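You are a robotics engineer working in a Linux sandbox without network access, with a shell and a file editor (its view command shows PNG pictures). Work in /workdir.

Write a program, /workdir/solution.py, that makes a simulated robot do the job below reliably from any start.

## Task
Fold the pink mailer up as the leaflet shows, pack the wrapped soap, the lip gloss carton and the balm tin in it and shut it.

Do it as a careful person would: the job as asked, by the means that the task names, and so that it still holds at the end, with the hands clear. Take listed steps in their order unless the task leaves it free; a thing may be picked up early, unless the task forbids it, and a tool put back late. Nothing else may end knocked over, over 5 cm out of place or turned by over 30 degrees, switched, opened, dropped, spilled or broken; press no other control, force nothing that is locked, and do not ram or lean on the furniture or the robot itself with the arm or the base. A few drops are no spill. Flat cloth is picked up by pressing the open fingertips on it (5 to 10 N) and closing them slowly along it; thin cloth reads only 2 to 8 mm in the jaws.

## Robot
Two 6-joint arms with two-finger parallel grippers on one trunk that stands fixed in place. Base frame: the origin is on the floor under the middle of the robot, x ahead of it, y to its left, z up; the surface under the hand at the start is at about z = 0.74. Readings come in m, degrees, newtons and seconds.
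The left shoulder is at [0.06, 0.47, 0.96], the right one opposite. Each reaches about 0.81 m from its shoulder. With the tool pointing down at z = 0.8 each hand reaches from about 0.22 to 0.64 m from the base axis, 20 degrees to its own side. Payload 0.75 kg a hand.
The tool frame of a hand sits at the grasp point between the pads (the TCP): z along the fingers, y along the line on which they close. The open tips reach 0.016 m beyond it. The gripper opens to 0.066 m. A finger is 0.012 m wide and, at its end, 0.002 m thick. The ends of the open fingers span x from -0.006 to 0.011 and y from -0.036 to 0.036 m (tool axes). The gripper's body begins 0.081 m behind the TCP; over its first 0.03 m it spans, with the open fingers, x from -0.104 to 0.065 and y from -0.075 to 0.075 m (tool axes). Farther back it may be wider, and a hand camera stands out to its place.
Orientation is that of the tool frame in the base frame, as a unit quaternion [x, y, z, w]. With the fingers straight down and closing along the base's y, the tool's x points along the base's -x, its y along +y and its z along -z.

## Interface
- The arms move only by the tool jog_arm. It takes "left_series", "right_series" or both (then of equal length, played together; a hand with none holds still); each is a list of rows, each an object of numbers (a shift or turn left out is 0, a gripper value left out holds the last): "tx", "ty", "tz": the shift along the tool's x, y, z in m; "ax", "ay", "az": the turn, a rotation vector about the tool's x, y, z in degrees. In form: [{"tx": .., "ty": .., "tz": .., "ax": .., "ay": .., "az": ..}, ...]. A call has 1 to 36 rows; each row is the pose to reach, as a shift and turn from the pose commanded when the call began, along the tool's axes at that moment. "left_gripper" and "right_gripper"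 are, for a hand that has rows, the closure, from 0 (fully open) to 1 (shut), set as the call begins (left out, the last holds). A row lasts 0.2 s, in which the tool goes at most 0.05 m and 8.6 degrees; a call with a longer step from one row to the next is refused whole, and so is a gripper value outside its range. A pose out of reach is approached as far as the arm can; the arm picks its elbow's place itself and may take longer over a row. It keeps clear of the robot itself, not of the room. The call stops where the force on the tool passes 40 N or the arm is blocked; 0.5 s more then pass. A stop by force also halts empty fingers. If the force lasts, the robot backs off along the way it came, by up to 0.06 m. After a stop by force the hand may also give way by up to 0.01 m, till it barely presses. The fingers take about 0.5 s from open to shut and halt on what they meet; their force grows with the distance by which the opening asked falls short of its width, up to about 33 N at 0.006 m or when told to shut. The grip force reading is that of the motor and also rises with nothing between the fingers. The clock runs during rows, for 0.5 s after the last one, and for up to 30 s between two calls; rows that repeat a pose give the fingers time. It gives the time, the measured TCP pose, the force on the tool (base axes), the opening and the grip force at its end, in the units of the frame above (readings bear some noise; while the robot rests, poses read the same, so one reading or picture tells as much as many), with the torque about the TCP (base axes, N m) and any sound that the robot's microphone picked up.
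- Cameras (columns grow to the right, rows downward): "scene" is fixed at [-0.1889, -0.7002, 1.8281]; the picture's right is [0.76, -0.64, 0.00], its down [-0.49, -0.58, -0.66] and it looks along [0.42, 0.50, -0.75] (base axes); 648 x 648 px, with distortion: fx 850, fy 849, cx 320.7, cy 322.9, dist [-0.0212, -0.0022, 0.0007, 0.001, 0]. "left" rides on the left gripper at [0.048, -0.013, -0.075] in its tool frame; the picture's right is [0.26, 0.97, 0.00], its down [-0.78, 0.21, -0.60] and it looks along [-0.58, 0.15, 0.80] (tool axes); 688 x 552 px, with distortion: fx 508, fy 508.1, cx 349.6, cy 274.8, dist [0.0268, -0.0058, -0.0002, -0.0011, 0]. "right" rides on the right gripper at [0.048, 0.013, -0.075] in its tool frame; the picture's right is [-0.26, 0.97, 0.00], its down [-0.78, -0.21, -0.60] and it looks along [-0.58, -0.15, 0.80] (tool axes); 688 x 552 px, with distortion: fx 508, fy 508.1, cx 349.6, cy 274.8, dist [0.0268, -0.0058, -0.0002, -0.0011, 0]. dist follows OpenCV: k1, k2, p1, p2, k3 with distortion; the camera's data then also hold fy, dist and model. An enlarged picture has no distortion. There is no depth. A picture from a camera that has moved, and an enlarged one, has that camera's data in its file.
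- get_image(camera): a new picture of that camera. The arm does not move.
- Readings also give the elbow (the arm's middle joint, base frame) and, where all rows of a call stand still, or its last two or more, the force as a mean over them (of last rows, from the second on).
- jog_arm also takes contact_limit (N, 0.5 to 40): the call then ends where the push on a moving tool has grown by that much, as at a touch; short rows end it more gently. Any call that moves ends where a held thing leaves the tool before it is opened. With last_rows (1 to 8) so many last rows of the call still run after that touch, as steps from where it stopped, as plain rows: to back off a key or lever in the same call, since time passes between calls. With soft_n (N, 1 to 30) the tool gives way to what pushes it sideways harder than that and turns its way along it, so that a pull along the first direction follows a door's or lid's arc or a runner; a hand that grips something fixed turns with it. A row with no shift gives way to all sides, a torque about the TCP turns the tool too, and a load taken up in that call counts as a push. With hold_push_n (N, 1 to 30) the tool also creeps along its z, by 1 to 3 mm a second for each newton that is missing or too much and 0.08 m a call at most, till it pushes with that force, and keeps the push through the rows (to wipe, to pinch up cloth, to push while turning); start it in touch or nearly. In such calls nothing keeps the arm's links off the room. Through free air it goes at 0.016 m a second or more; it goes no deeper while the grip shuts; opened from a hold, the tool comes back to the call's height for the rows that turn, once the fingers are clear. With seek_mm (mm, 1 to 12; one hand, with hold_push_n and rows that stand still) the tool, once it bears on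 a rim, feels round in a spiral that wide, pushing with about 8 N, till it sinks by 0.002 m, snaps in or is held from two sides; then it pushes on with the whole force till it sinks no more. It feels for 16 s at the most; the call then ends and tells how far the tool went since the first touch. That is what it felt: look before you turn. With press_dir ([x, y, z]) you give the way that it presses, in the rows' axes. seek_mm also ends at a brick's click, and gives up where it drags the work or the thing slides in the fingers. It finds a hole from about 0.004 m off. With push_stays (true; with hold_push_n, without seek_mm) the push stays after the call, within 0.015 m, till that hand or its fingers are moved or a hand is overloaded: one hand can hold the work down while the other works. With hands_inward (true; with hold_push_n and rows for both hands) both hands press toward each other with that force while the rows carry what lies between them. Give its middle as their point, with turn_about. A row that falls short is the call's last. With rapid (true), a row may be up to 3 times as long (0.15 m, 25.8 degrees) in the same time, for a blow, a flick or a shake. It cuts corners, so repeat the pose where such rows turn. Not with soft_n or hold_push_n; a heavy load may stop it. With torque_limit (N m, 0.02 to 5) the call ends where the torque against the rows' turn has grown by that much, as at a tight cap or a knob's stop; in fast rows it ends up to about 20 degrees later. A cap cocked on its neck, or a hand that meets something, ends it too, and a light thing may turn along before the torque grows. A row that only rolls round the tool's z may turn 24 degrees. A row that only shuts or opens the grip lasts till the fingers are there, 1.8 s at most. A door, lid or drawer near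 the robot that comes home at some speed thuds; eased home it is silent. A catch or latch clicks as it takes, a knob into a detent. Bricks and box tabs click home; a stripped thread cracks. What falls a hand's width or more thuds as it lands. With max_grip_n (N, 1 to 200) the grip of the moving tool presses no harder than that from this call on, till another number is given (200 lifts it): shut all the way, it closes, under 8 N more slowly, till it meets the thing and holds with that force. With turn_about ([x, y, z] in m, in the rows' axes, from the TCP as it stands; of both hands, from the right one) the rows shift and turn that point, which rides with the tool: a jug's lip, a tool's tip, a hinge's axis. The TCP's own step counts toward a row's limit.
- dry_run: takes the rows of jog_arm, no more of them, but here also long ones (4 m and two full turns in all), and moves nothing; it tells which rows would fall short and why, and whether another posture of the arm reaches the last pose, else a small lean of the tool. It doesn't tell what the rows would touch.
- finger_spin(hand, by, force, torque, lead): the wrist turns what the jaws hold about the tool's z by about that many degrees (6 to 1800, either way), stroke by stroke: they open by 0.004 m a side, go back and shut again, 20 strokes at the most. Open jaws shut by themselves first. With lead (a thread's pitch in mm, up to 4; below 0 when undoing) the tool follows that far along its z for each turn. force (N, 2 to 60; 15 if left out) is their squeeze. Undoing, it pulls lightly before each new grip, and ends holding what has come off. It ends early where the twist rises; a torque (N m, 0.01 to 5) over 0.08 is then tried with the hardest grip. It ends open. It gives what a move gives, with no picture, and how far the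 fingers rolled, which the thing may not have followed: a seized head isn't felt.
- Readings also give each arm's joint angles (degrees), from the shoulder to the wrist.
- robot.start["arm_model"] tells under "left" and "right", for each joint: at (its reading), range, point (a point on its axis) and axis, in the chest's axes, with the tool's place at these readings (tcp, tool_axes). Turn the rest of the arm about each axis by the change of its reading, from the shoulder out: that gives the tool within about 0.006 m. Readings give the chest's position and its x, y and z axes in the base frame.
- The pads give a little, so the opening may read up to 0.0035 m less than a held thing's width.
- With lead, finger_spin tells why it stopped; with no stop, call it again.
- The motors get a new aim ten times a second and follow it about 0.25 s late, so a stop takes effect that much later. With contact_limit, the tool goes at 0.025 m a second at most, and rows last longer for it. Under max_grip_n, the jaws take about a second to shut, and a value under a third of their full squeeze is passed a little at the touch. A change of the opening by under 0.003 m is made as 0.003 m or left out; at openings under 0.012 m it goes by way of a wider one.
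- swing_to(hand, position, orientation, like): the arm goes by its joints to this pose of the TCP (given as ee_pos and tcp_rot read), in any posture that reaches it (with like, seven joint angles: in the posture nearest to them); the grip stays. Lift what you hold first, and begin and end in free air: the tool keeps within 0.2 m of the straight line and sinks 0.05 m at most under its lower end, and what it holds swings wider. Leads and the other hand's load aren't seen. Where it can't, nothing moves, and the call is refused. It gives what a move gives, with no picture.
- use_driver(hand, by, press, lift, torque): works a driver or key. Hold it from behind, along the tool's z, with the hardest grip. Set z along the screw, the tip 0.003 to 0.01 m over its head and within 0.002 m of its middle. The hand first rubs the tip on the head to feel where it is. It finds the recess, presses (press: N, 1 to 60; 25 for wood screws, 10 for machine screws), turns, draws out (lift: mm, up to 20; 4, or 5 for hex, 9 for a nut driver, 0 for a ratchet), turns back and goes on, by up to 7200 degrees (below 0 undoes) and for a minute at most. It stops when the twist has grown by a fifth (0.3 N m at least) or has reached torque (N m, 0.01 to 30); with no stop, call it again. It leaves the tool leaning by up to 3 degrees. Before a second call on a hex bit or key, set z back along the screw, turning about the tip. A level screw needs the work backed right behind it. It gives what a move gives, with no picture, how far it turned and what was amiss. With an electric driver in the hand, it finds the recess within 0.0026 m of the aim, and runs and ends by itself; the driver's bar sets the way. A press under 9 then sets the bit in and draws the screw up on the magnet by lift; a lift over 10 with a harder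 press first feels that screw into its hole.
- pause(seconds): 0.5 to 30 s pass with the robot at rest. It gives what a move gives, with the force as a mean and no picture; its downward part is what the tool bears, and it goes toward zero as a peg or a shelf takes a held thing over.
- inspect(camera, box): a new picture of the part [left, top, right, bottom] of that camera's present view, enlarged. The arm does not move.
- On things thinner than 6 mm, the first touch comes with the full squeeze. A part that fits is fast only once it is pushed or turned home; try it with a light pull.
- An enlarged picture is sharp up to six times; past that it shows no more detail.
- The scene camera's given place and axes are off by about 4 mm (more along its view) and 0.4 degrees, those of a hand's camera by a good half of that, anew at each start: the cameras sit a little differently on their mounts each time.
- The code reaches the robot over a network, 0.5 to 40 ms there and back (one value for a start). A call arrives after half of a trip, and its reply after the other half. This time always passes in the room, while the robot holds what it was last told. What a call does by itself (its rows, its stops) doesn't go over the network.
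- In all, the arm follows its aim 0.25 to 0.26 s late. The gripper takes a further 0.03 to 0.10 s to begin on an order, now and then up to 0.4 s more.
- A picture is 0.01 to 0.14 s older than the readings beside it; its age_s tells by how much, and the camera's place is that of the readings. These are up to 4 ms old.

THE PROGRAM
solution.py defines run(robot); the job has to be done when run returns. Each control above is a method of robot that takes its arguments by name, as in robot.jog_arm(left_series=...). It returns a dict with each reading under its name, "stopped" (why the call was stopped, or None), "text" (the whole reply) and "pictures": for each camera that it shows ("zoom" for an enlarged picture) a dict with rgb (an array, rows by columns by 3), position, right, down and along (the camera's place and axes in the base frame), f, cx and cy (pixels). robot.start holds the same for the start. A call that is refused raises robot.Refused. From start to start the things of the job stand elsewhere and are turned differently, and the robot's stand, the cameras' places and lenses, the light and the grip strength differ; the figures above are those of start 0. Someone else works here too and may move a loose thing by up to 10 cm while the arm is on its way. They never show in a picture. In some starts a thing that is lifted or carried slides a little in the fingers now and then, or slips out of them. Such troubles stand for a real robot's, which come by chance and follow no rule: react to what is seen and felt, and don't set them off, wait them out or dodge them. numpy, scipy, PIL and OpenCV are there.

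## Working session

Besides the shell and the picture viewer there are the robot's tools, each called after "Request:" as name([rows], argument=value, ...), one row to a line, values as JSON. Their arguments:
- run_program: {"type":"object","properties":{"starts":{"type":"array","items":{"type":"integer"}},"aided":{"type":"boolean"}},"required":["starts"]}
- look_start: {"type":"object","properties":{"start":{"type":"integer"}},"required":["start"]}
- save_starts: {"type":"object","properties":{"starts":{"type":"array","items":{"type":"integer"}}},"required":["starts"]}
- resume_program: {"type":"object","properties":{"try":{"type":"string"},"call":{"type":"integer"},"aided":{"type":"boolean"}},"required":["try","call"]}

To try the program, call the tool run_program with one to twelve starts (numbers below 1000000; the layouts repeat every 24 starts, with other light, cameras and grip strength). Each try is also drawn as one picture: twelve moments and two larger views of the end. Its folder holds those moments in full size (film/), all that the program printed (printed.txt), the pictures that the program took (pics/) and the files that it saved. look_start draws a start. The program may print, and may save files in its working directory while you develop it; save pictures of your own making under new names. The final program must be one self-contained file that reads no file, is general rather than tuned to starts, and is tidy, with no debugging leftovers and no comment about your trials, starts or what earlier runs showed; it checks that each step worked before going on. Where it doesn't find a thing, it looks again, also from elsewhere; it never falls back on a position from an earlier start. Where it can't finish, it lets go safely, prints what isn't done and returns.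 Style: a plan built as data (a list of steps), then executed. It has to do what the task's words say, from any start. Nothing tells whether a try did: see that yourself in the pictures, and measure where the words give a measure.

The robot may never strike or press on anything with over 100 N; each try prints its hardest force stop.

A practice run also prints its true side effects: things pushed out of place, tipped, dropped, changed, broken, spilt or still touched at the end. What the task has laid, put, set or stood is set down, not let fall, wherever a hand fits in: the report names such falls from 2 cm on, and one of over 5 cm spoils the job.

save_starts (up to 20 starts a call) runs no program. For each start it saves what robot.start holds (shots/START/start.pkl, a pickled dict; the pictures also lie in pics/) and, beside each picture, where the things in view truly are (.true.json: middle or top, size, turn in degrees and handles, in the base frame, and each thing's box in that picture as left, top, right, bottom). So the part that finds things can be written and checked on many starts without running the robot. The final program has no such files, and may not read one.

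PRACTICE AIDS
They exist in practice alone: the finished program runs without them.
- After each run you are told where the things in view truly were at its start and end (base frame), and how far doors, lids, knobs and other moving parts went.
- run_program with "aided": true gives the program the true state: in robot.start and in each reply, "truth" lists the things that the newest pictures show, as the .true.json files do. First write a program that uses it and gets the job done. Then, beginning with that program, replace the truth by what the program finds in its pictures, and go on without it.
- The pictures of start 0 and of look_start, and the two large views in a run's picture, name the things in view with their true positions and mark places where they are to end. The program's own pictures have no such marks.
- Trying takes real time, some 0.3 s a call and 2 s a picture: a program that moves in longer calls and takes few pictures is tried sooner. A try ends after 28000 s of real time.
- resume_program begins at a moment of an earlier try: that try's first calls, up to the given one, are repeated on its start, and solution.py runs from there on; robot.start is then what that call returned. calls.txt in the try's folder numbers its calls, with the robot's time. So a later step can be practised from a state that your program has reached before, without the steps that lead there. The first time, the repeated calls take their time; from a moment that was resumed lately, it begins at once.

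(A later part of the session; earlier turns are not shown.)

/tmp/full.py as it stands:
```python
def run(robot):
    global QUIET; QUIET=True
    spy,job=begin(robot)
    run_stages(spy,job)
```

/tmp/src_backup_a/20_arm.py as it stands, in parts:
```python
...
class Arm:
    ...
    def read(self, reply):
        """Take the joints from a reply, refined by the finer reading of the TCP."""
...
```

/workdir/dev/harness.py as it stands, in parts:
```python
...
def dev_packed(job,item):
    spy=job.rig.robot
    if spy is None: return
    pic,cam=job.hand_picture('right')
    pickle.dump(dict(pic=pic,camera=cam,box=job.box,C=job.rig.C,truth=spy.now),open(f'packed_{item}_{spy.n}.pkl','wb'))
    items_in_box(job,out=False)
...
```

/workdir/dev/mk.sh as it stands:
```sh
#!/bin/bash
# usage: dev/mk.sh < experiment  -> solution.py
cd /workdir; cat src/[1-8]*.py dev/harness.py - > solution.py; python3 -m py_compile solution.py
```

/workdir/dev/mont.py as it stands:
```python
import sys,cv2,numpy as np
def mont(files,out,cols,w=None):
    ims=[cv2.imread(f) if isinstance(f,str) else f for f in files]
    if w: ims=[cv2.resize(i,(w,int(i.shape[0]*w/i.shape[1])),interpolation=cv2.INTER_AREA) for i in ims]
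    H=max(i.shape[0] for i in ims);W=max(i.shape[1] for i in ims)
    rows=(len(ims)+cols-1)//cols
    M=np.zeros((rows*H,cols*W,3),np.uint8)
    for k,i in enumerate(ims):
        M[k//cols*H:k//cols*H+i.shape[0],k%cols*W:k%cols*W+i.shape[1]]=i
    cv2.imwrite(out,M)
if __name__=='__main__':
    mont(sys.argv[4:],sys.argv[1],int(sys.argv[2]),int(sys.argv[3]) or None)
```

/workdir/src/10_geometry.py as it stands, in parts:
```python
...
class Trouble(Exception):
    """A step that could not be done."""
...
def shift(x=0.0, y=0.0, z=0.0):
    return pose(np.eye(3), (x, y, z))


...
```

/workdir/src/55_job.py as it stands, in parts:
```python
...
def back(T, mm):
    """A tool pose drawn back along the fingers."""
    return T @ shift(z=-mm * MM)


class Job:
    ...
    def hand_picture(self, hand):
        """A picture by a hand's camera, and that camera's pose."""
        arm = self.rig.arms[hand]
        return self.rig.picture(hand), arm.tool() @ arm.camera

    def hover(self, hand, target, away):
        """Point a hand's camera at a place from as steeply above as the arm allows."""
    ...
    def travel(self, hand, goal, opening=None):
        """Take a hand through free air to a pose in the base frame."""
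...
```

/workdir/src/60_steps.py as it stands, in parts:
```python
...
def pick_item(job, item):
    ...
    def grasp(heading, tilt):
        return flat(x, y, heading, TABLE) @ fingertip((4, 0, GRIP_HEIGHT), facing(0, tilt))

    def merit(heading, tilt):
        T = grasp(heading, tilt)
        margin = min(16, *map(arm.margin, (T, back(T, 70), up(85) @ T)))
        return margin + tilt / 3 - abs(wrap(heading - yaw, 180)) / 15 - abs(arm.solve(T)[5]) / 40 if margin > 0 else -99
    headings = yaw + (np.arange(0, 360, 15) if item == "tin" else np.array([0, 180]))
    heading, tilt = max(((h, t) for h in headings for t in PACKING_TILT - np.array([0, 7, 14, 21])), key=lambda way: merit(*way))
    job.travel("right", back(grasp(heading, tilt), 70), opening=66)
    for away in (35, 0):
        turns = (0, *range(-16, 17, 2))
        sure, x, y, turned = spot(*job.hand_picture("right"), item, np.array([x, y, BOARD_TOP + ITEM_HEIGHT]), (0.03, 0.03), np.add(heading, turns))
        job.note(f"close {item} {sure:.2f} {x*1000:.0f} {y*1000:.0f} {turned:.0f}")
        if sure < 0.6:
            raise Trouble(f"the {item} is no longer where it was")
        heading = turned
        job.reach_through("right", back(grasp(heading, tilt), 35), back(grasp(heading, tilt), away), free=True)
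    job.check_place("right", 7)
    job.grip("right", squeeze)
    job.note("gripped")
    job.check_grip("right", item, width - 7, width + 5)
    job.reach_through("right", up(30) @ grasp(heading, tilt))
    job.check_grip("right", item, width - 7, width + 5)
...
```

View /workdir/runs/076_start3/film.png

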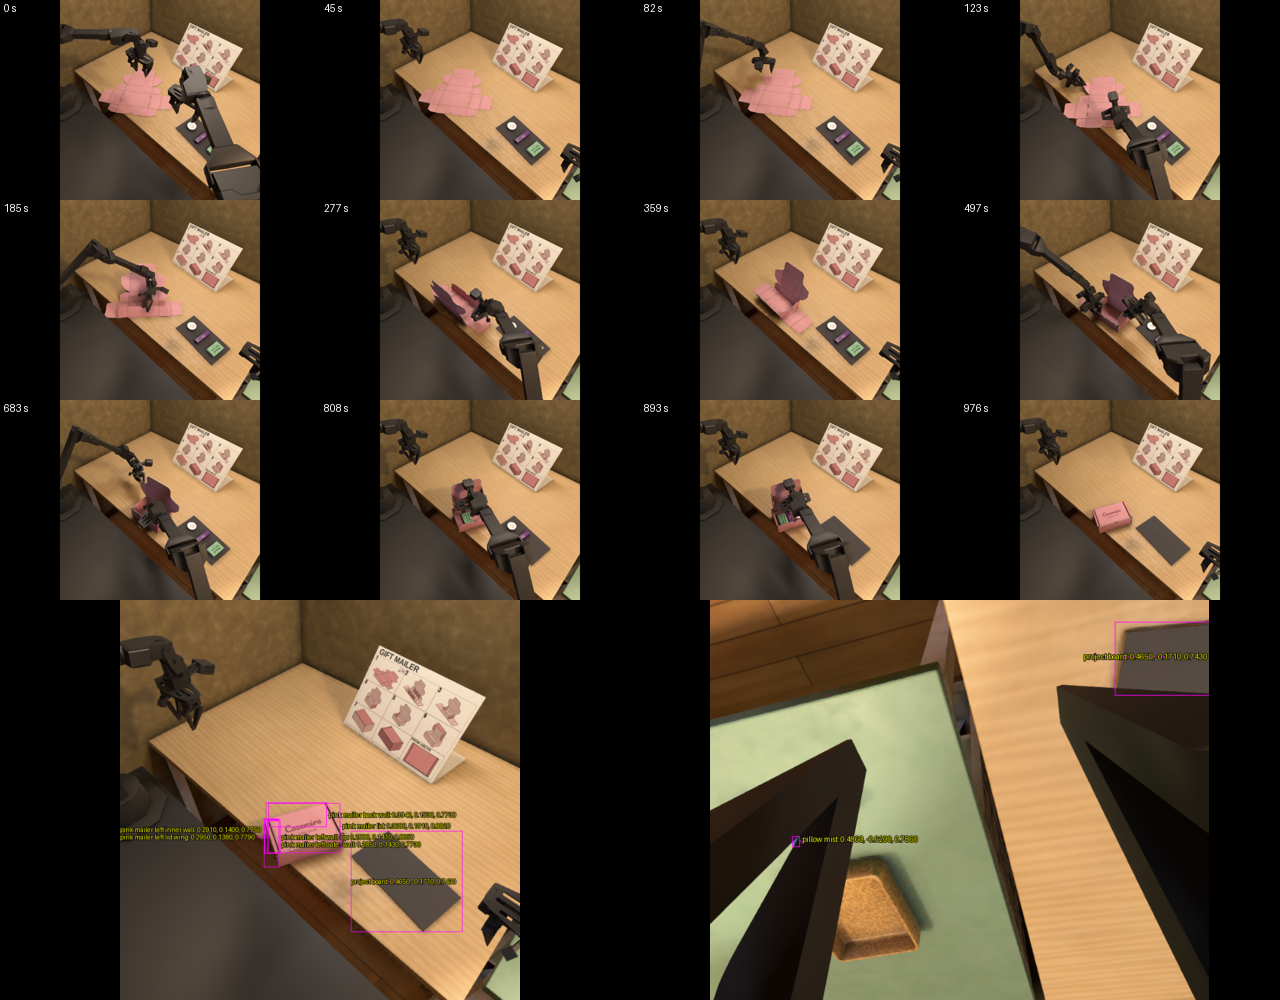

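```bash
cd /workdir; ls runs/076_start3/pics | grep -v json | tail -32 | tr '\n' ' '; sed -n '330,347p' runs/076_start3/calls.txt | cut -c1-150
```

```text
369_zoom.png 371_zoom.png 378_zoom.png 379_zoom.png 381_right.png 383_right.png 393_right.png 394_scene.png 396_zoom.png 397_zoom.png 399_right.png 403_zoom.png 404_zoom.png 406_right.png 410_zoom.png 411_zoom.png 413_right.png 415_right.png 426_right.png 427_scene.png 429_zoom.png 430_zoom.png 432_right.png 434_right.png 443_right.png 444_scene.png 446_zoom.png 448_zoom.png 458_zoom.png 460_zoom.png 483_zoom.png 484_scene.png 330 776.0 s jog_arm
331 783.5 s jog_arm
332 783.5 s inspect
333 784.1 s inspect
334 787.8 s jog_arm
335 787.9 s get_image
336 789.5 s jog_arm
337 789.5 s get_image
338 791.6 s jog_arm
339 793.3 s jog_arm
340 794.8 s jog_arm
341 796.4 s jog_arm
342 800.5 s jog_arm
343 804.9 s jog_arm
344 806.2 s jog_arm
345 808.3 s jog_arm
346 808.4 s get_image
347 808.4 s get_image
```

```bash
cd /workdir; R=runs/076_start3/pics; python3 dev/mont.py /tmp/m.png 3 460 $R/381_right.png $R/383_right.png $R/393_right.png $R/399_right.png $R/415_right.png $R/426_right.png $R/432_right.png $R/434_right.png $R/443_right.png
```

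```text
(no output)
```

View /tmp/m.png

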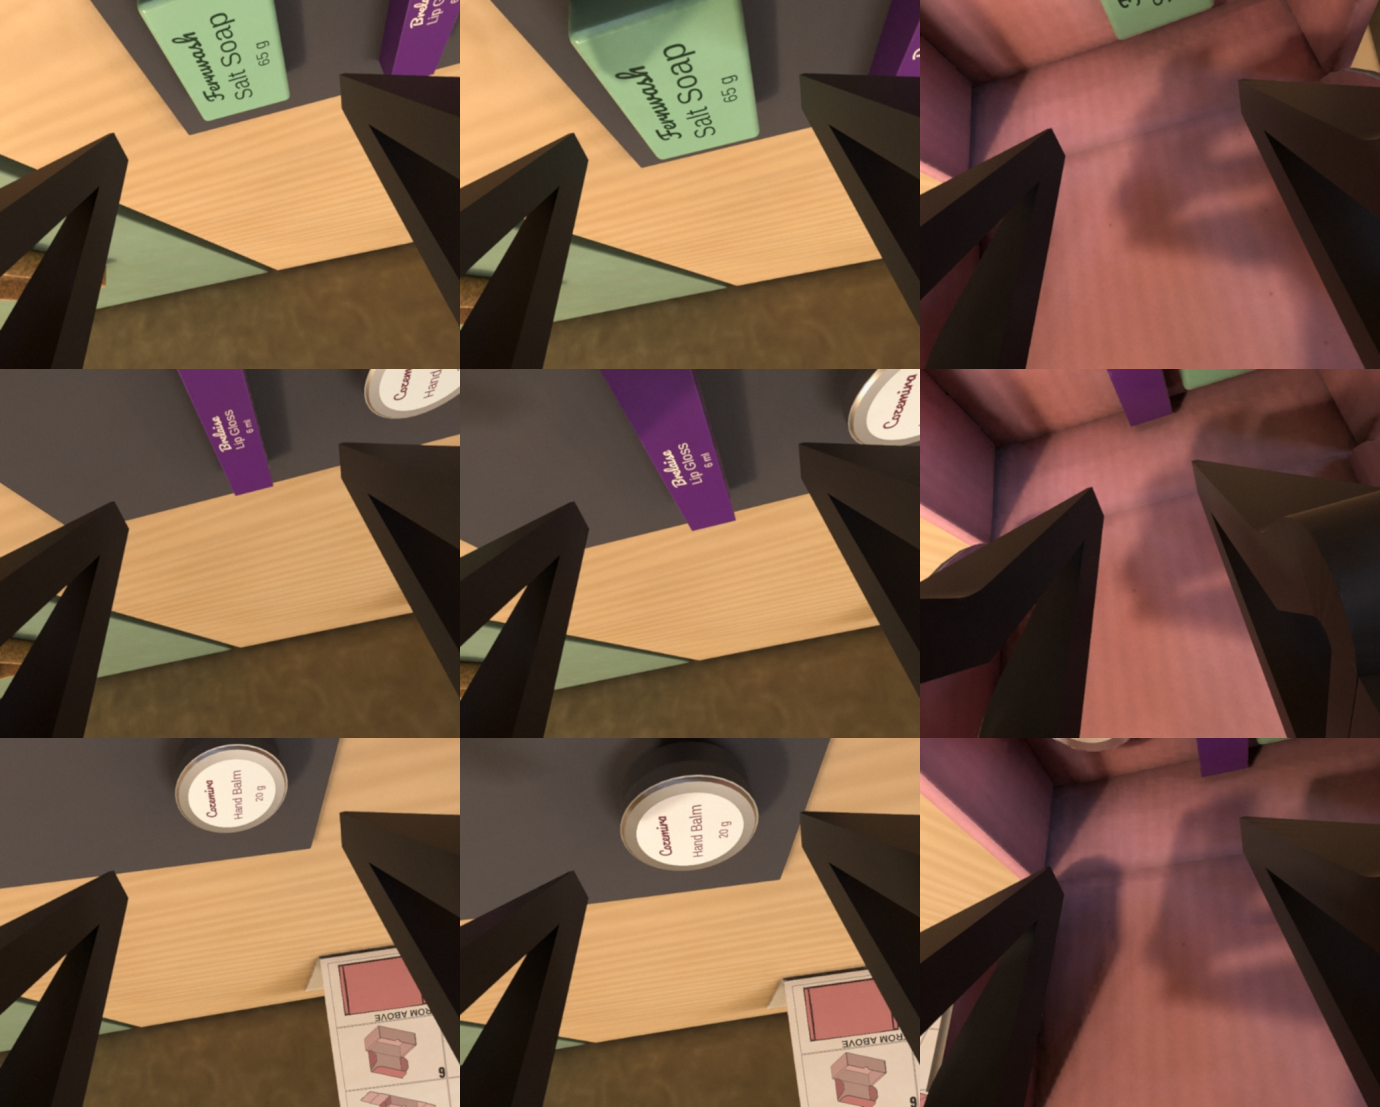

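```bash
cd /workdir; python3 - <<'EOF'
p='src/60_steps.py'; s=open(p).read()
def rep(a,b,n=1):
    global s
    assert s.count(a)==1,(a,s.count(a))
    s=s.replace(a,b)
rep('''    job.travel("right", back(grasp(heading, tilt), 70), opening=66)
''','''    job.travel("right", back(grasp(heading, tilt), 75) @ shift(0.02), opening=66)
''')
rep('''        if sure < 0.6:
            raise Trouble(f"the {item} is no''','''        if sure < 0.48:
            raise Trouble(f"the {item} is no''')
open(p,'w').write(s)
p='dev/harness.py'; s=open(p).read()
rep('''    pic,cam=job.hand_picture('right')
    pickle.dump(dict(pic=pic,camera=cam,box=job.box''','''    pic,cam=job.hover('right',job.box[:3,3],0.32)
    pickle.dump(dict(pic=pic,camera=cam,box=job.box''')
open(p,'w').write(s)
EOF
dev/mk.sh < /tmp/full.py
```

```text
(no output)
```

Request:
run_program(starts=[0,1,2,4,5,6], aided=true)

```text
start 0: the program ran to its end; ended at 1001 s after 444 calls; force stops 0; side effects: none; picture: runs/077_start0/film.png
truly, at the start (base frame, m): pink mailer middle [0.354, 0.098, 0.741], turned -117.0 degrees; wrapped soap middle [0.373, -0.42, 0.755], turned -180.0 degrees; pink mailer inside top [0.357, 0.096, 0.743], turned -117.0 degrees; lip gloss carton middle [0.372, -0.335, 0.755], turned -180.0 degrees; project board middle [0.372, -0.335, 0.743], turned -180.0 degrees; pink mailer right outer wall middle [0.298, -0.014, 0.741], turned to -0.0 degrees (shut 90.0, open 0.0); pink mailer right wall top middle [0.282, -0.045, 0.741], turned to 0.0 degrees (shut 90.0, open 0.0); pink mailer right front ear middle [0.222, 0.034, 0.741], turned to -0.0 degrees (shut 90.0, open 0.0); pink mailer right inner wall middle [0.267, -0.076, 0.741], turned to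 0.0 degrees (shut 90.0, open 0.0); pink mailer right back ear middle [0.381, -0.046, 0.741], turned to 0.0 degrees (shut 90.0, open 0.0); pink mailer front wall middle [0.273, 0.138, 0.741], turned to 0.0 degrees (shut 90.0, open 0.0); pink mailer back wall middle [0.435, 0.057, 0.741], turned to -0.0 degrees (shut 90.0, open 0.0); pink mailer right lid wing middle [0.468, -0.077, 0.741], turned to 0.0 degrees (shut 90.0, open 0.0); pink mailer lid middle [0.514, 0.017, 0.741], turned to -0.0 degrees (shut 90.0, open 0.0); pink mailer left outer wall middle [0.41, 0.209, 0.741], turned to -0.0 degrees (shut 90.0, open 0.0); pink mailer left front ear middle [0.326, 0.241, 0.741], turned to -0.0 degrees (shut 90.0, open 0.0)
truly, at the end (base frame, m): pink mailer middle [0.357, 0.099, 0.741], turned -27.0 degrees; project board middle [0.372, -0.335, 0.743], turned -180.0 degrees; pink mailer left back ear middle [0.291, 0.169, 0.771], turned to 89.5 degrees (shut 90.0, open 0.0); pink mailer left wall top middle [0.277, 0.14, 0.805], turned to 80.0 degrees (shut 90.0, open 0.0); pink mailer back wall middle [0.383, 0.152, 0.773], turned to 90.9 degrees (shut 90.0, open 0.0); pink mailer left lid wing middle [0.284, 0.137, 0.779], turned to 89.3 degrees (shut 90.0, open 0.0); pink mailer left outer wall middle [0.274, 0.141, 0.773], turned to 89.6 degrees (shut 90.0, open 0.0); pink mailer left inner wall middle [0.28, 0.138, 0.775], turned to 99.2 degrees (shut 90.0, open 0.0); pink mailer lid middle [0.358, 0.1, 0.802], turned to 91.4 degrees (shut 90.0, open 0.0); pink mailer left front ear middle [0.262, 0.11, 0.772], turned to 89.5 degrees (shut 90.0, open 0.0)
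truly, parts that move: pink mailer right outer wall turns from 90 (shut) to 0 (open) degrees: -0 at the start, -0.1 to 90.5 on the way, 89.6 at the end; pink mailer right wall top turns from 90 (shut) to 0 (open) degrees: 0 at the start, -0.2 to 94.9 on the way, 80.1 at the end; pink mailer right front ear turns from 90 (shut) to 0 (open) degrees: -0 at the start, -5.8 to 145 on the way, 89.5 at the end; pink mailer right inner wall turns from 90 (shut) to 0 (open) degrees: 0 at the start, 0 to 101.8 on the way, 99.1 at the end; pink mailer right back ear turns from 90 (shut) to 0 (open) degrees: 0 at the start, -19 to 144.4 on the way, 89.5 at the end; pink mailer front wall turns from 90 (shut) to 0 (open) degrees: 0 at the start, 0 to 138.7 on the way, 89.3 at the end; pink mailer back wall turns from 90 (shut) to 0 (open) degrees: -0 at the start, -0.1 to 144.5 on the way, 90.9 at the end; pink mailer right lid wing turns from 90 (shut) to 0 (open) degrees: 0 at the start, 0 to 158.5 on the way, 94.1 at the end
Trouble: the tin is no longer where it was.
soap [-43.   7.  12.] -95 0
carton [-5.  5. 12.] -92 0
tin [46.  9. 11.] -74 0
#444 end ([0.357, 0.099, 0.741], -27.0, 0) bw=91 l=91 lbe=90 lfe=90 liw=99 llwi=89 low=90 lwto=80

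start 1: the program ran to its end; ended at 1017 s after 438 calls; force stops 0; side effects: none; picture: runs/077_start1/film.png
truly, at the start (base frame, m): pink mailer middle [0.353, 0.077, 0.741], turned -77.0 degrees; wrapped soap middle [0.44, -0.227, 0.755], turned -4.0 degrees; pink mailer inside top [0.357, 0.078, 0.743], turned -77.0 degrees; lip gloss carton middle [0.434, -0.311, 0.755], turned -4.0 degrees; balm tin middle [0.429, -0.391, 0.754], turned -4.0 degrees; project board middle [0.434, -0.311, 0.743], turned -4.0 degrees; pink mailer right outer wall middle [0.381, -0.044, 0.741], turned to -0.0 degrees (shut 90.0, open 0.0); pink mailer front wall middle [0.265, 0.057, 0.741], turned to 0.0 degrees (shut 90.0, open 0.0); pink mailer right front ear middle [0.292, -0.056, 0.741], turned to -0.0 degrees (shut 90.0, open 0.0); pink mailer right wall top middle [0.389, -0.078, 0.741], turned to 0.0 degrees (shut 90.0, open 0.0); pink mailer back wall middle [0.442, 0.098, 0.741], turned to -0.0 degrees (shut 90.0, open 0.0); pink mailer right back ear middle [0.466, -0.016, 0.741], turned to 0.0 degrees (shut 90.0, open 0.0); pink mailer right inner wall middle [0.396, -0.112, 0.741], turned to 0.0 degrees (shut 90.0, open 0.0); pink mailer left outer wall middle [0.326, 0.199, 0.741], turned to -0.0 degrees (shut 90.0, open 0.0); pink mailer left front ear middle [0.241, 0.171, 0.741], turned to -0.0 degrees (shut 90.0, open 0.0); pink mailer right lid wing middle [0.552, 0.015, 0.741], turned to 0.0 degrees (shut 90.0, open 0.0)
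truly, at the end (base frame, m): pink mailer middle [0.361, 0.094, 0.741], turned -28.0 degrees; project board middle [0.434, -0.311, 0.743], turned -4.0 degrees; pink mailer left back ear middle [0.297, 0.165, 0.771], turned to 89.5 degrees (shut 90.0, open 0.0); pink mailer left wall top middle [0.282, 0.137, 0.805], turned to 80.8 degrees (shut 90.0, open 0.0); pink mailer back wall middle [0.389, 0.146, 0.773], turned to 91.2 degrees (shut 90.0, open 0.0); pink mailer left lid wing middle [0.289, 0.134, 0.779], turned to 89.8 degrees (shut 90.0, open 0.0); pink mailer left outer wall middle [0.279, 0.139, 0.773], turned to 89.6 degrees (shut 90.0, open 0.0); pink mailer left inner wall middle [0.285, 0.135, 0.775], turned to 98.4 degrees (shut 90.0, open 0.0); pink mailer lid middle [0.362, 0.095, 0.802], turned to 91.1 degrees (shut 90.0, open 0.0); pink mailer left front ear middle [0.266, 0.108, 0.772], turned to 89.5 degrees (shut 90.0, open 0.0)
truly, parts that move: pink mailer right outer wall turns from 90 (shut) to 0 (open) degrees: -0 at the start, -0.1 to 90.5 on the way, 89.6 at the end; pink mailer front wall turns from 90 (shut) to 0 (open) degrees: 0 at the start, 0 to 137.9 on the way, 89.2 at the end; pink mailer right front ear turns from 90 (shut) to 0 (open) degrees: -0 at the start, -4.6 to 146.3 on the way, 89.5 at the end; pink mailer right wall top turns from 90 (shut) to 0 (open) degrees: 0 at the start, 0 to 92.8 on the way, 84.1 at the end; pink mailer back wall turns from 90 (shut) to 0 (open) degrees: -0 at the start, -0 to 144.7 on the way, 91.2 at the end; pink mailer right back ear turns from 90 (shut) to 0 (open) degrees: 0 at the start, -19.6 to 143.6 on the way, 89.5 at the end; pink mailer right inner wall turns from 90 (shut)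 to 0 (open) degrees: 0 at the start, 0 to 106.5 on the way, 95.2 at the end; pink mailer left outer wall turns from 90 (shut) to 0 (open) degrees: -0 at the start, -2.6 to 90.4 on the way, 89.6 at the end
soap [-50.   4.  12.] 89 0
carton [-10.   5.  12.] 85 0
tin [44.  2. 11.] 117 0
#438 end ([0.361, 0.094, 0.741], -28.0, 0) bw=91 l=91 lbe=90 lfe=90 liw=98 llwi=90 low=90 lwto=81

start 2: the program ran to its end; ended at 917 s after 399 calls; force stops 0; side effects: none; picture: runs/077_start2/film.png
truly, at the start (base frame, m): pink mailer middle [0.41, 0.28, 0.741], turned -64.0 degrees; wrapped soap middle [0.594, -0.215, 0.755], turned -133.0 degrees; pink mailer inside top [0.414, 0.282, 0.743], turned -64.0 degrees; lip gloss carton middle [0.531, -0.157, 0.755], turned -133.0 degrees; balm tin middle [0.472, -0.103, 0.754], turned -133.0 degrees; pink mailer front wall middle [0.329, 0.241, 0.741], turned to 0.0 degrees (shut 90.0, open 0.0); pink mailer right front ear middle [0.38, 0.137, 0.741], turned to -0.0 degrees (shut 90.0, open 0.0); pink mailer right outer wall middle [0.464, 0.168, 0.741], turned to -0.0 degrees (shut 90.0, open 0.0); pink mailer right wall top middle [0.48, 0.136, 0.741], turned to 0.0 degrees (shut 90.0, open 0.0); pink mailer left front ear middle [0.279, 0.346, 0.741], turned to -0.0 degrees (shut 90.0, open 0.0); pink mailer right inner wall middle [0.494, 0.105, 0.741], turned to 0.0 degrees (shut 90.0, open 0.0); pink mailer left outer wall middle [0.356, 0.393, 0.741], turned to -0.0 degrees (shut 90.0, open 0.0); pink mailer right back ear middle [0.541, 0.214, 0.741], turned to 0.0 degrees (shut 90.0, open 0.0); pink mailer back wall middle [0.492, 0.32, 0.741], turned to -0.0 degrees (shut 90.0, open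 0.0); pink mailer left wall top middle [0.34, 0.424, 0.741], turned to 0.0 degrees (shut 90.0, open 0.0); project board middle [0.531, -0.157, 0.743], turned -133.0 degrees
truly, at the end (base frame, m): pink mailer middle [0.381, 0.097, 0.741], turned -27.0 degrees; pillow mist middle [0.386, -0.62, 0.786], turned -90.0 degrees; earplugs middle [0.376, -0.7, 0.752], turned -78.0 degrees; pink mailer left back ear middle [0.315, 0.167, 0.771], turned to 89.5 degrees (shut 90.0, open 0.0); pink mailer left wall top middle [0.301, 0.138, 0.805], turned to 80.3 degrees (shut 90.0, open 0.0); pink mailer left outer wall middle [0.298, 0.14, 0.773], turned to 89.6 degrees (shut 90.0, open 0.0); pink mailer left lid wing middle [0.309, 0.135, 0.779], turned to 92.6 degrees (shut 90.0, open 0.0); pink mailer back wall middle [0.407, 0.149, 0.773], turned to 91.2 degrees (shut 90.0, open 0.0); pink mailer left inner wall middle [0.304, 0.137, 0.775], turned to 99.0 degrees (shut 90.0, open 0.0); tray middle [0.556, -0.65, 0.757], turned -90.0 degrees; pink mailer lid middle [0.381, 0.097, 0.802], turned to 91.1 degrees (shut 90.0, open 0.0); project board middle [0.531, -0.157, 0.743], turned -133.0 degrees
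truly, parts that move: pink mailer front wall turns from 90 (shut) to 0 (open) degrees: 0 at the start, -0.1 to 138.5 on the way, 89.2 at the end; pink mailer right front ear turns from 90 (shut) to 0 (open) degrees: -0 at the start, -5.5 to 144.2 on the way, 89.5 at the end; pink mailer right outer wall turns from 90 (shut) to 0 (open) degrees: -0 at the start, -0.2 to 90.4 on the way, 89.7 at the end; pink mailer right wall top turns from 90 (shut) to 0 (open) degrees: 0 at the start, 0 to 80.5 on the way, 79.5 at the end; pink mailer left front ear turns from 90 (shut) to 0 (open) degrees: -0 at the start, -5.5 to 153.7 on the way, 89.5 at the end; pink mailer right inner wall turns from 90 (shut) to 0 (open) degrees: 0 at the start, 0 to 102.7 on the way, 99.8 at the end; pink mailer left outer wall turns from 90 (shut) to 0 (open) degrees: -0 at the start, -0 to 90.4 on the way, 89.6 at the end; pink mailer right back ear turns from 90 (shut) to 0 (open) degrees: 0 at the start, -11.1 to 146.4 on the way, 89.5 at the end
soap [-50.  -7.  12.] -88 0
carton [-9. -4. 12.] -91 0
tin [43. -1. 11.] -43 0
#399 end ([0.381, 0.097, 0.741], -27.0, 0) bw=91 l=91 lbe=90 liw=99 llwi=93 low=90 lwto=80

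start 4: the program ran to its end; ended at 973 s after 420 calls; force stops 0; side effects: none; picture: runs/077_start4/film.png
truly, at the start (base frame, m): pink mailer middle [0.365, 0.237, 0.741], turned -61.0 degrees; wrapped soap middle [0.398, -0.297, 0.755], turned -158.0 degrees; pink mailer inside top [0.368, 0.238, 0.743], turned -61.0 degrees; lip gloss carton middle [0.366, -0.218, 0.755], turned -158.0 degrees; balm tin middle [0.336, -0.144, 0.754], turned -158.0 degrees; pink mailer right front ear middle [0.342, 0.092, 0.741], turned to -0.0 degrees (shut 90.0, open 0.0); pink mailer right outer wall middle [0.424, 0.127, 0.741], turned to -0.0 degrees (shut 90.0, open 0.0); pink mailer front wall middle [0.285, 0.193, 0.741], turned to 0.0 degrees (shut 90.0, open 0.0); pink mailer right wall top middle [0.441, 0.096, 0.741], turned to 0.0 degrees (shut 90.0, open 0.0); pink mailer right inner wall middle [0.458, 0.066, 0.741], turned to 0.0 degrees (shut 90.0, open 0.0); project board middle [0.366, -0.218, 0.743], turned -158.0 degrees; pink mailer right back ear middle [0.499, 0.177, 0.741], turned to 0.0 degrees (shut 90.0, open 0.0); pink mailer back wall middle [0.444, 0.28, 0.741], turned to -0.0 degrees (shut 90.0, open 0.0); pink mailer left front ear middle [0.231, 0.296, 0.741], turned to -0.0 degrees (shut 90.0, open 0.0); pink mailer left outer wall middle [0.305, 0.346, 0.741], turned to -0.0 degrees (shut 90.0, open 0.0); pink mailer right lid wing middle [0.573, 0.23, 0.741], turned to 0.0 degrees (shut 90.0, open 0.0)
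truly, at the end (base frame, m): pink mailer middle [0.367, 0.093, 0.741], turned -28.0 degrees; project board middle [0.366, -0.218, 0.743], turned -158.0 degrees; pillow mist middle [0.386, -0.67, 0.786], turned -90.0 degrees; pink mailer left wall top middle [0.287, 0.135, 0.805], turned to 79.6 degrees (shut 90.0, open 0.0); pink mailer back wall middle [0.394, 0.145, 0.773], turned to 91.2 degrees (shut 90.0, open 0.0); pink mailer left lid wing middle [0.295, 0.132, 0.779], turned to 90.9 degrees (shut 90.0, open 0.0); pink mailer left outer wall middle [0.284, 0.137, 0.773], turned to 89.7 degrees (shut 90.0, open 0.0); pink mailer left inner wall middle [0.29, 0.133, 0.775], turned to 99.6 degrees (shut 90.0, open 0.0); pink mailer lid middle [0.367, 0.094, 0.802], turned to 91.1 degrees (shut 90.0, open 0.0); pink mailer left front ear middle [0.271, 0.106, 0.772], turned to 89.5 degrees (shut 90.0, open 0.0); tray middle [0.556, -0.7, 0.757], turned -90.0 degrees
truly, parts that move: pink mailer right front ear turns from 90 (shut) to 0 (open) degrees: -0 at the start, -4.8 to 146.3 on the way, 89.5 at the end; pink mailer right outer wall turns from 90 (shut) to 0 (open) degrees: -0 at the start, -0 to 90.4 on the way, 89.7 at the end; pink mailer front wall turns from 90 (shut) to 0 (open) degrees: 0 at the start, 0 to 138.1 on the way, 89.2 at the end; pink mailer right wall top turns from 90 (shut) to 0 (open) degrees: 0 at the start, -0.1 to 79.5 on the way, 78.6 at the end; pink mailer right inner wall turns from 90 (shut) to 0 (open) degrees: 0 at the start, 0 to 110.1 on the way, 100.7 at the end; pink mailer right back ear turns from 90 (shut) to 0 (open) degrees: 0 at the start, -13.2 to 145.5 on the way, 89.5 at the end; pink mailer back wall turns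 from 90 (shut) to 0 (open) degrees: -0 at the start, -0 to 142.4 on the way, 91.2 at the end; pink mailer left front ear turns from 90 (shut) to 0 (open) degrees: -0 at the start, -4.8 to 154.4 on the way, 89.5 at the end
Trouble: the mailer was moved.
soap [-49.   2.  12.] -89 0
carton [-9.  5. 12.] -93 0
tin [42.  5. 11.] -67 0
#420 end ([0.367, 0.093, 0.741], -28.0, 0) bw=91 l=91 lfe=90 liw=100 llwi=91 low=90 lwto=80

start 5: the program ran to its end; ended at 1004 s after 439 calls; force stops 0; side effects: none; picture: runs/077_start5/film.png
truly, at the start (base frame, m): pink mailer middle [0.3, 0.141, 0.741], turned -105.0 degrees; wrapped soap middle [0.333, -0.195, 0.755], turned 17.0 degrees; pink mailer inside top [0.304, 0.14, 0.743], turned -105.0 degrees; lip gloss carton middle [0.358, -0.277, 0.755], turned 17.0 degrees; balm tin middle [0.382, -0.353, 0.754], turned 17.0 degrees; pink mailer back wall middle [0.388, 0.117, 0.741], turned to -0.0 degrees (shut 90.0, open 0.0); pink mailer right back ear middle [0.355, 0.005, 0.741], turned to 0.0 degrees (shut 90.0, open 0.0); pink mailer right outer wall middle [0.267, 0.02, 0.741], turned to -0.0 degrees (shut 90.0, open 0.0); pink mailer lid middle [0.473, 0.094, 0.741], turned to -0.0 degrees (shut 90.0, open 0.0); pink mailer right lid wing middle [0.446, -0.008, 0.741], turned to 0.0 degrees (shut 90.0, open 0.0); pink mailer front wall middle [0.213, 0.165, 0.741], turned to 0.0 degrees (shut 90.0, open 0.0); pink mailer left back ear middle [0.417, 0.23, 0.741], turned to 0.0 degrees (shut 90.0, open 0.0); pink mailer right front ear middle [0.183, 0.052, 0.741], turned to -0.0 degrees (shut 90.0, open 0.0); pink mailer left outer wall middle [0.333, 0.262, 0.741], turned to -0.0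 degrees (shut 90.0, open 0.0); project board middle [0.358, -0.277, 0.743], turned 17.0 degrees; pink mailer left lid wing middle [0.502, 0.195, 0.741], turned to 0.0 degrees (shut 90.0, open 0.0)
truly, at the end (base frame, m): pink mailer middle [0.352, 0.097, 0.741], turned -28.0 degrees; project board middle [0.358, -0.277, 0.743], turned 17.0 degrees; pink mailer left wall top middle [0.272, 0.14, 0.805], turned to 79.7 degrees (shut 90.0, open 0.0); pink mailer back wall middle [0.379, 0.149, 0.773], turned to 91.1 degrees (shut 90.0, open 0.0); pink mailer left lid wing middle [0.279, 0.137, 0.779], turned to 89.1 degrees (shut 90.0, open 0.0); pink mailer left outer wall middle [0.269, 0.141, 0.773], turned to 89.6 degrees (shut 90.0, open 0.0); pink mailer left inner wall middle [0.275, 0.138, 0.775], turned to 99.5 degrees (shut 90.0, open 0.0); pink mailer lid middle [0.352, 0.098, 0.802], turned to 91.2 degrees (shut 90.0, open 0.0)
truly, parts that move: pink mailer back wall turns from 90 (shut) to 0 (open) degrees: -0 at the start, -0 to 141.9 on the way, 91.1 at the end; pink mailer right back ear turns from 90 (shut) to 0 (open) degrees: 0 at the start, -12.3 to 145.2 on the way, 89.5 at the end; pink mailer right outer wall turns from 90 (shut) to 0 (open) degrees: -0 at the start, -0.5 to 90.4 on the way, 89.7 at the end; pink mailer lid turns from 90 (shut) to 0 (open) degrees: -0 at the start, -4.7 to 91.2 on the way, 91.2 at the end; pink mailer right lid wing turns from 90 (shut) to 0 (open) degrees: 0 at the start, 0 to 160.7 on the way, 95.4 at the end; pink mailer front wall turns from 90 (shut) to 0 (open) degrees: 0 at the start, 0 to 138.9 on the way, 89.3 at the end; pink mailer left back ear turns from 90 (shut) to 0 (open) degrees: 0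 at the start, -13.7 to 146 on the way, 89.5 at the end; pink mailer right front ear turns from 90 (shut) to 0 (open) degrees: -0 at the start, -6 to 146.5 on the way, 89.5 at the end
Trouble: lift flap did not come out right.
soap [-49.   1.  12.] 91 0
carton [-11.  -1.  12.] 89 0
tin [43.  4. 11.] 138 0
#439 end ([0.352, 0.097, 0.741], -28.0, 0) bw=91 l=91 lfe=90 liw=100 llwi=89 low=90 lwto=80

start 6: the program ran to its end; ended at 1295 s after 515 calls; force stops 0; side effects: none; picture: runs/077_start6/film.png
truly, at the start (base frame, m): pink mailer middle [0.371, 0.141, 0.741], turned -87.0 degrees; wrapped soap middle [0.431, -0.163, 0.755], turned 86.0 degrees; pink mailer inside top [0.375, 0.142, 0.743], turned -87.0 degrees; lip gloss carton middle [0.515, -0.168, 0.755], turned 86.0 degrees; balm tin middle [0.595, -0.174, 0.754], turned 86.0 degrees; pink mailer front wall middle [0.281, 0.137, 0.741], turned to 0.0 degrees (shut 90.0, open 0.0); pink mailer right front ear middle [0.288, 0.021, 0.741], turned to -0.0 degrees (shut 90.0, open 0.0); pink mailer right outer wall middle [0.378, 0.017, 0.741], turned to -0.0 degrees (shut 90.0, open 0.0); pink mailer back wall middle [0.462, 0.146, 0.741], turned to -0.0 degrees (shut 90.0, open 0.0); pink mailer right wall top middle [0.38, -0.018, 0.741], turned to 0.0 degrees (shut 90.0, open 0.0); pink mailer left front ear middle [0.276, 0.253, 0.741], turned to -0.0 degrees (shut 90.0, open 0.0); pink mailer left outer wall middle [0.364, 0.266, 0.741], turned to -0.0 degrees (shut 90.0, open 0.0); pink mailer right back ear middle [0.466, 0.03, 0.741], turned to 0.0 degrees (shut 90.0, open 0.0); pink mailer right inner wall middle [0.382, -0.052, 0.741], turned to 0.0 degrees (shut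 90.0, open 0.0); project board middle [0.515, -0.168, 0.743], turned 86.0 degrees; pink mailer left wall top middle [0.363, 0.301, 0.741], turned to 0.0 degrees (shut 90.0, open 0.0)
truly, at the end (base frame, m): pillow mist middle [0.436, -0.67, 0.786], turned -90.0 degrees; pink mailer left wall top middle [0.291, 0.138, 0.805], turned to 80.1 degrees (shut 90.0, open 0.0); pink mailer back wall middle [0.398, 0.146, 0.773], turned to 91.2 degrees (shut 90.0, open 0.0); pink mailer left outer wall middle [0.288, 0.139, 0.773], turned to 89.6 degrees (shut 90.0, open 0.0); pink mailer left lid wing middle [0.299, 0.134, 0.779], turned to 90.9 degrees (shut 90.0, open 0.0); pink mailer left inner wall middle [0.294, 0.136, 0.775], turned to 99.1 degrees (shut 90.0, open 0.0); project board middle [0.515, -0.168, 0.743], turned 86.0 degrees; pink mailer lid middle [0.371, 0.095, 0.802], turned to 91.1 degrees (shut 90.0, open 0.0); earplugs middle [0.426, -0.75, 0.752], turned -78.0 degrees
truly, parts that move: pink mailer front wall turns from 90 (shut) to 0 (open) degrees: 0 at the start, 0 to 138.6 on the way, 89.2 at the end; pink mailer right front ear turns from 90 (shut) to 0 (open) degrees: -0 at the start, -5.6 to 145.2 on the way, 89.5 at the end; pink mailer right outer wall turns from 90 (shut) to 0 (open) degrees: -0 at the start, -0.5 to 90.4 on the way, 89.6 at the end; pink mailer back wall turns from 90 (shut) to 0 (open) degrees: -0 at the start, -0.1 to 140.7 on the way, 91.2 at the end; pink mailer right wall top turns from 90 (shut) to 0 (open) degrees: 0 at the start, -0.1 to 81.6 on the way, 80.6 at the end; pink mailer left front ear turns from 90 (shut) to 0 (open) degrees: -0 at the start, -5.6 to 153.8 on the way, 89.5 at the end; pink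 mailer left outer wall turns from 90 (shut) to 0 (open) degrees: -0 at the start, -0 to 90.5 on the way, 89.6 at the end; pink mailer right back ear turns from 90 (shut) to 0 (open) degrees: 0 at the start, -9.7 to 148.8 on the way, 89.5 at the end
Trouble: something is in the right hand's way.
Trouble: something is in the right hand's way.
soap [-52.   3.  12.] 92 0
carton [-10.   4.  12.] 89 0
tin [44.  5. 11.] 146 0
#515 end ([0.371, 0.095, 0.741], -28.0, 0) bw=91 l=91 lfe=90 liw=99 llwi=91 low=90 lwto=80
```

```bash
cd /workdir
cp -r src /tmp/src_077; for n in 0 4 5 6; do echo == $n; grep -v 'hardest\|NOTE' runs/077_start$n/log.txt | grep -B4 -A4 'TROUBLE' | cut -c1-190; done
```

```text
== 0
#377 found tin [ 54.3 656.4   1.3   0. ] l:m[-1  0  2] op40 r:m[ 2  0 -1] op66 box(-1,-1,0,z0,t0) 
#379 found tin [  91.2  371.5 -257.4    0. ] l:m[-1  0  2] op40 r:m[ 0  0 -1] op66 box(-1,-1,0,z0,t0) 
#381 close tin 0.92 367 -254 345 l:m[-1  1  2] op40 r:m[-0  1 -0] op66 box(-1,-1,0,z0,t0) 
#383 close tin 0.41 342 -284 345 l:m[-1  1  2] op40 r:m[0 1 1] op66 box(-1,-1,0,z0,t0) 
#383 TROUBLE the tin is no longer where it was l:m[-1  1  2] op40 r:m[0 1 1] op66 box(-1,-1,0,z0,t0) 
#387 LOOK 0.89 0s at(359,102,-27) err(-0,-1,0.0) rock 0/0 l=-6/-1 liw=90/99 lwto=90/80 tuf=6/0
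#388 found tin [ 54.3 656.4   1.3   0. ] l:m[-1  0  2] op40 r:m[ 1  0 -1] op66 box(-1,-1,0,z0,t0) 
#390 found tin [  90.5  339.5 -295.2    0. ] l:m[-1  0  2] op40 r:m[-1 -0  1] op66 box(-1,-1,0,z0,t0) 
#392 close tin 0.91 337 -294 345 l:m[-1  0  2] op40 r:m[0 1 0] op66 box(-1,-1,0,z0,t0) 
== 4
#124 143 l:m[-0  0  0] op0 r:m[ 3 -1 -0] op0 box(1,1,-0,z1,t0) fw=75 rbe=86 rfe=143
#131 LOOK 0.97 2s at(383,217,88) err(-0,0,-0.2) rock 0/0 bw=82/73 rbe=77/86 rfe=87/87
#131 fold_ears done l:m[ 0  1 -0] op0 r:m[-0 -1  1] op0 box(-0,0,-0,z0,t0) rfe=87
CK 3 131
#133 TROUBLE the mailer was moved l:m[1 3 0] op40 r:m[-1  1  1] op0 box(1,-9,-3,z0,t0) 
#137 LOOK 0.99 2s at(383,217,88) err(-0,0,-0.2) rock 0/0 bw=82/73 rbe=76/86
#147 LOOK 0.98 1s at(402,219,-95) err(0,-0,-0.2) rock 0/0 
#147 turn_mailer done l:m[-0 -0 -0] op40 r:m[ 2 -2  2] op0 box(0,-0,-1,z0,t0) 
#156 143 l:m[1 0 0] op0 r:m[-2  0 -0] op0 box(-2,0,-1,z0,t0) lbe=145
== 5
#66 pinch l:m[-1  1 -1] op62 r:m[ 1 -3  1] op66 box(-1,-1,1,z1,t0) 
#67 bent l:m[-2  1 -1] op54 r:m[ 1 -3  1] op66 box(-0,-1,1,z1,t0) llwi=40
#72 LOOK 0.86 1s at(316,217,-74) err(-1,-0,0.4) rock 0/0 llwi=8/8
#72 lift_flap done l:m[ 1  2 -0] op66 r:m[ 1 -3  1] op66 box(-1,-0,1,z1,t0) llwi=8
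#72 TROUBLE lift flap did not come out right l:m[ 1  2 -0] op66 r:m[ 1 -3  1] op66 box(-1,-0,1,z1,t0) 
#73 LOOK 0.87 2s at(317,218,-74) err(-0,-0,0.4) rock 0/0 bw=-1/-0 fw=0/-0 llwi=8/8
#74 LOOK 0.87 1s at(316,217,-74) err(-1,0,0.4) rock 0/0 
#74 fetch_blank done l:m[ 1  2 -0] op66 r:m[ 1 -3  1] op66 box(-1,-0,1,z1,t0) 
#86 pinch l:m[-0  1 -0] op60 r:m[ 1 -3  2] op66 box(0,-0,1,z1,t0) 
== 6
CK 10 397
#398 found carton [  87.6  519.8 -170.2   90. ] l:m[ 1  0 -0] op66 r:m[-0 -1 -1] op66 box(-1,0,-0,z0,t0) 
#400 close carton 0.82 517 -169 86 l:m[ 0  0 -1] op66 r:m[0 1 0] op66 box(-1,0,-0,z0,t0) 
#402 close carton 0.82 544 -159 86 l:m[-0  0 -1] op66 r:m[-0  0  1] op66 box(-1,0,-0,z0,t0) 
#403 TROUBLE something is in the right hand's way l:m[-0  0 -1] op66 r:m[ 4  1 10] op66 box(-1,0,-0,z0,t0) 
#411 LOOK 0.84 6s at(370,95,-27) err(-1,0,-0.2) rock 0/0 liw=90/99 lwto=90/80
#412 found carton [  86.1  546.  -155.7   90. ] l:m[ 1  1 -0] op66 r:m[-1 -2 -0] op66 box(-1,0,-0,z0,t0) 
#414 close carton 0.80 546 -159 88 l:m[ 0  1 -1] op66 r:m[-2  1  1] op66 box(-1,0,-0,z0,t0) 
#416 close carton 0.68 546 -159 88 l:m[-0  1 -1] op66 r:m[0 1 1] op66 box(-1,0,-0,z0,t0) 
#417 TROUBLE something is in the right hand's way l:m[-0  1 -1] op66 r:m[ 5  2 11] op65 box(-1,0,-0,z0,t0) 
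#425 LOOK 0.82 6s at(369,95,-27) err(-0,1,-0.2) rock 0/0 liw=90/99 lwto=90/80
#426 found carton [  85.6  546.  -155.7   90. ] l:m[1 1 1] op66 r:m[-1 -2 -1] op66 box(-1,1,-0,z0,t0) 
#428 close carton 0.81 546 -159 88 l:m[1 1 0] op66 r:m[-1  0 -0] op66 box(-1,1,-0,z0,t0) 
#430 close carton 0.67 545 -160 88 l:m[0 1 0] op66 r:m[-0  2  1] op66 box(-1,1,-0,z0,t0) 
```

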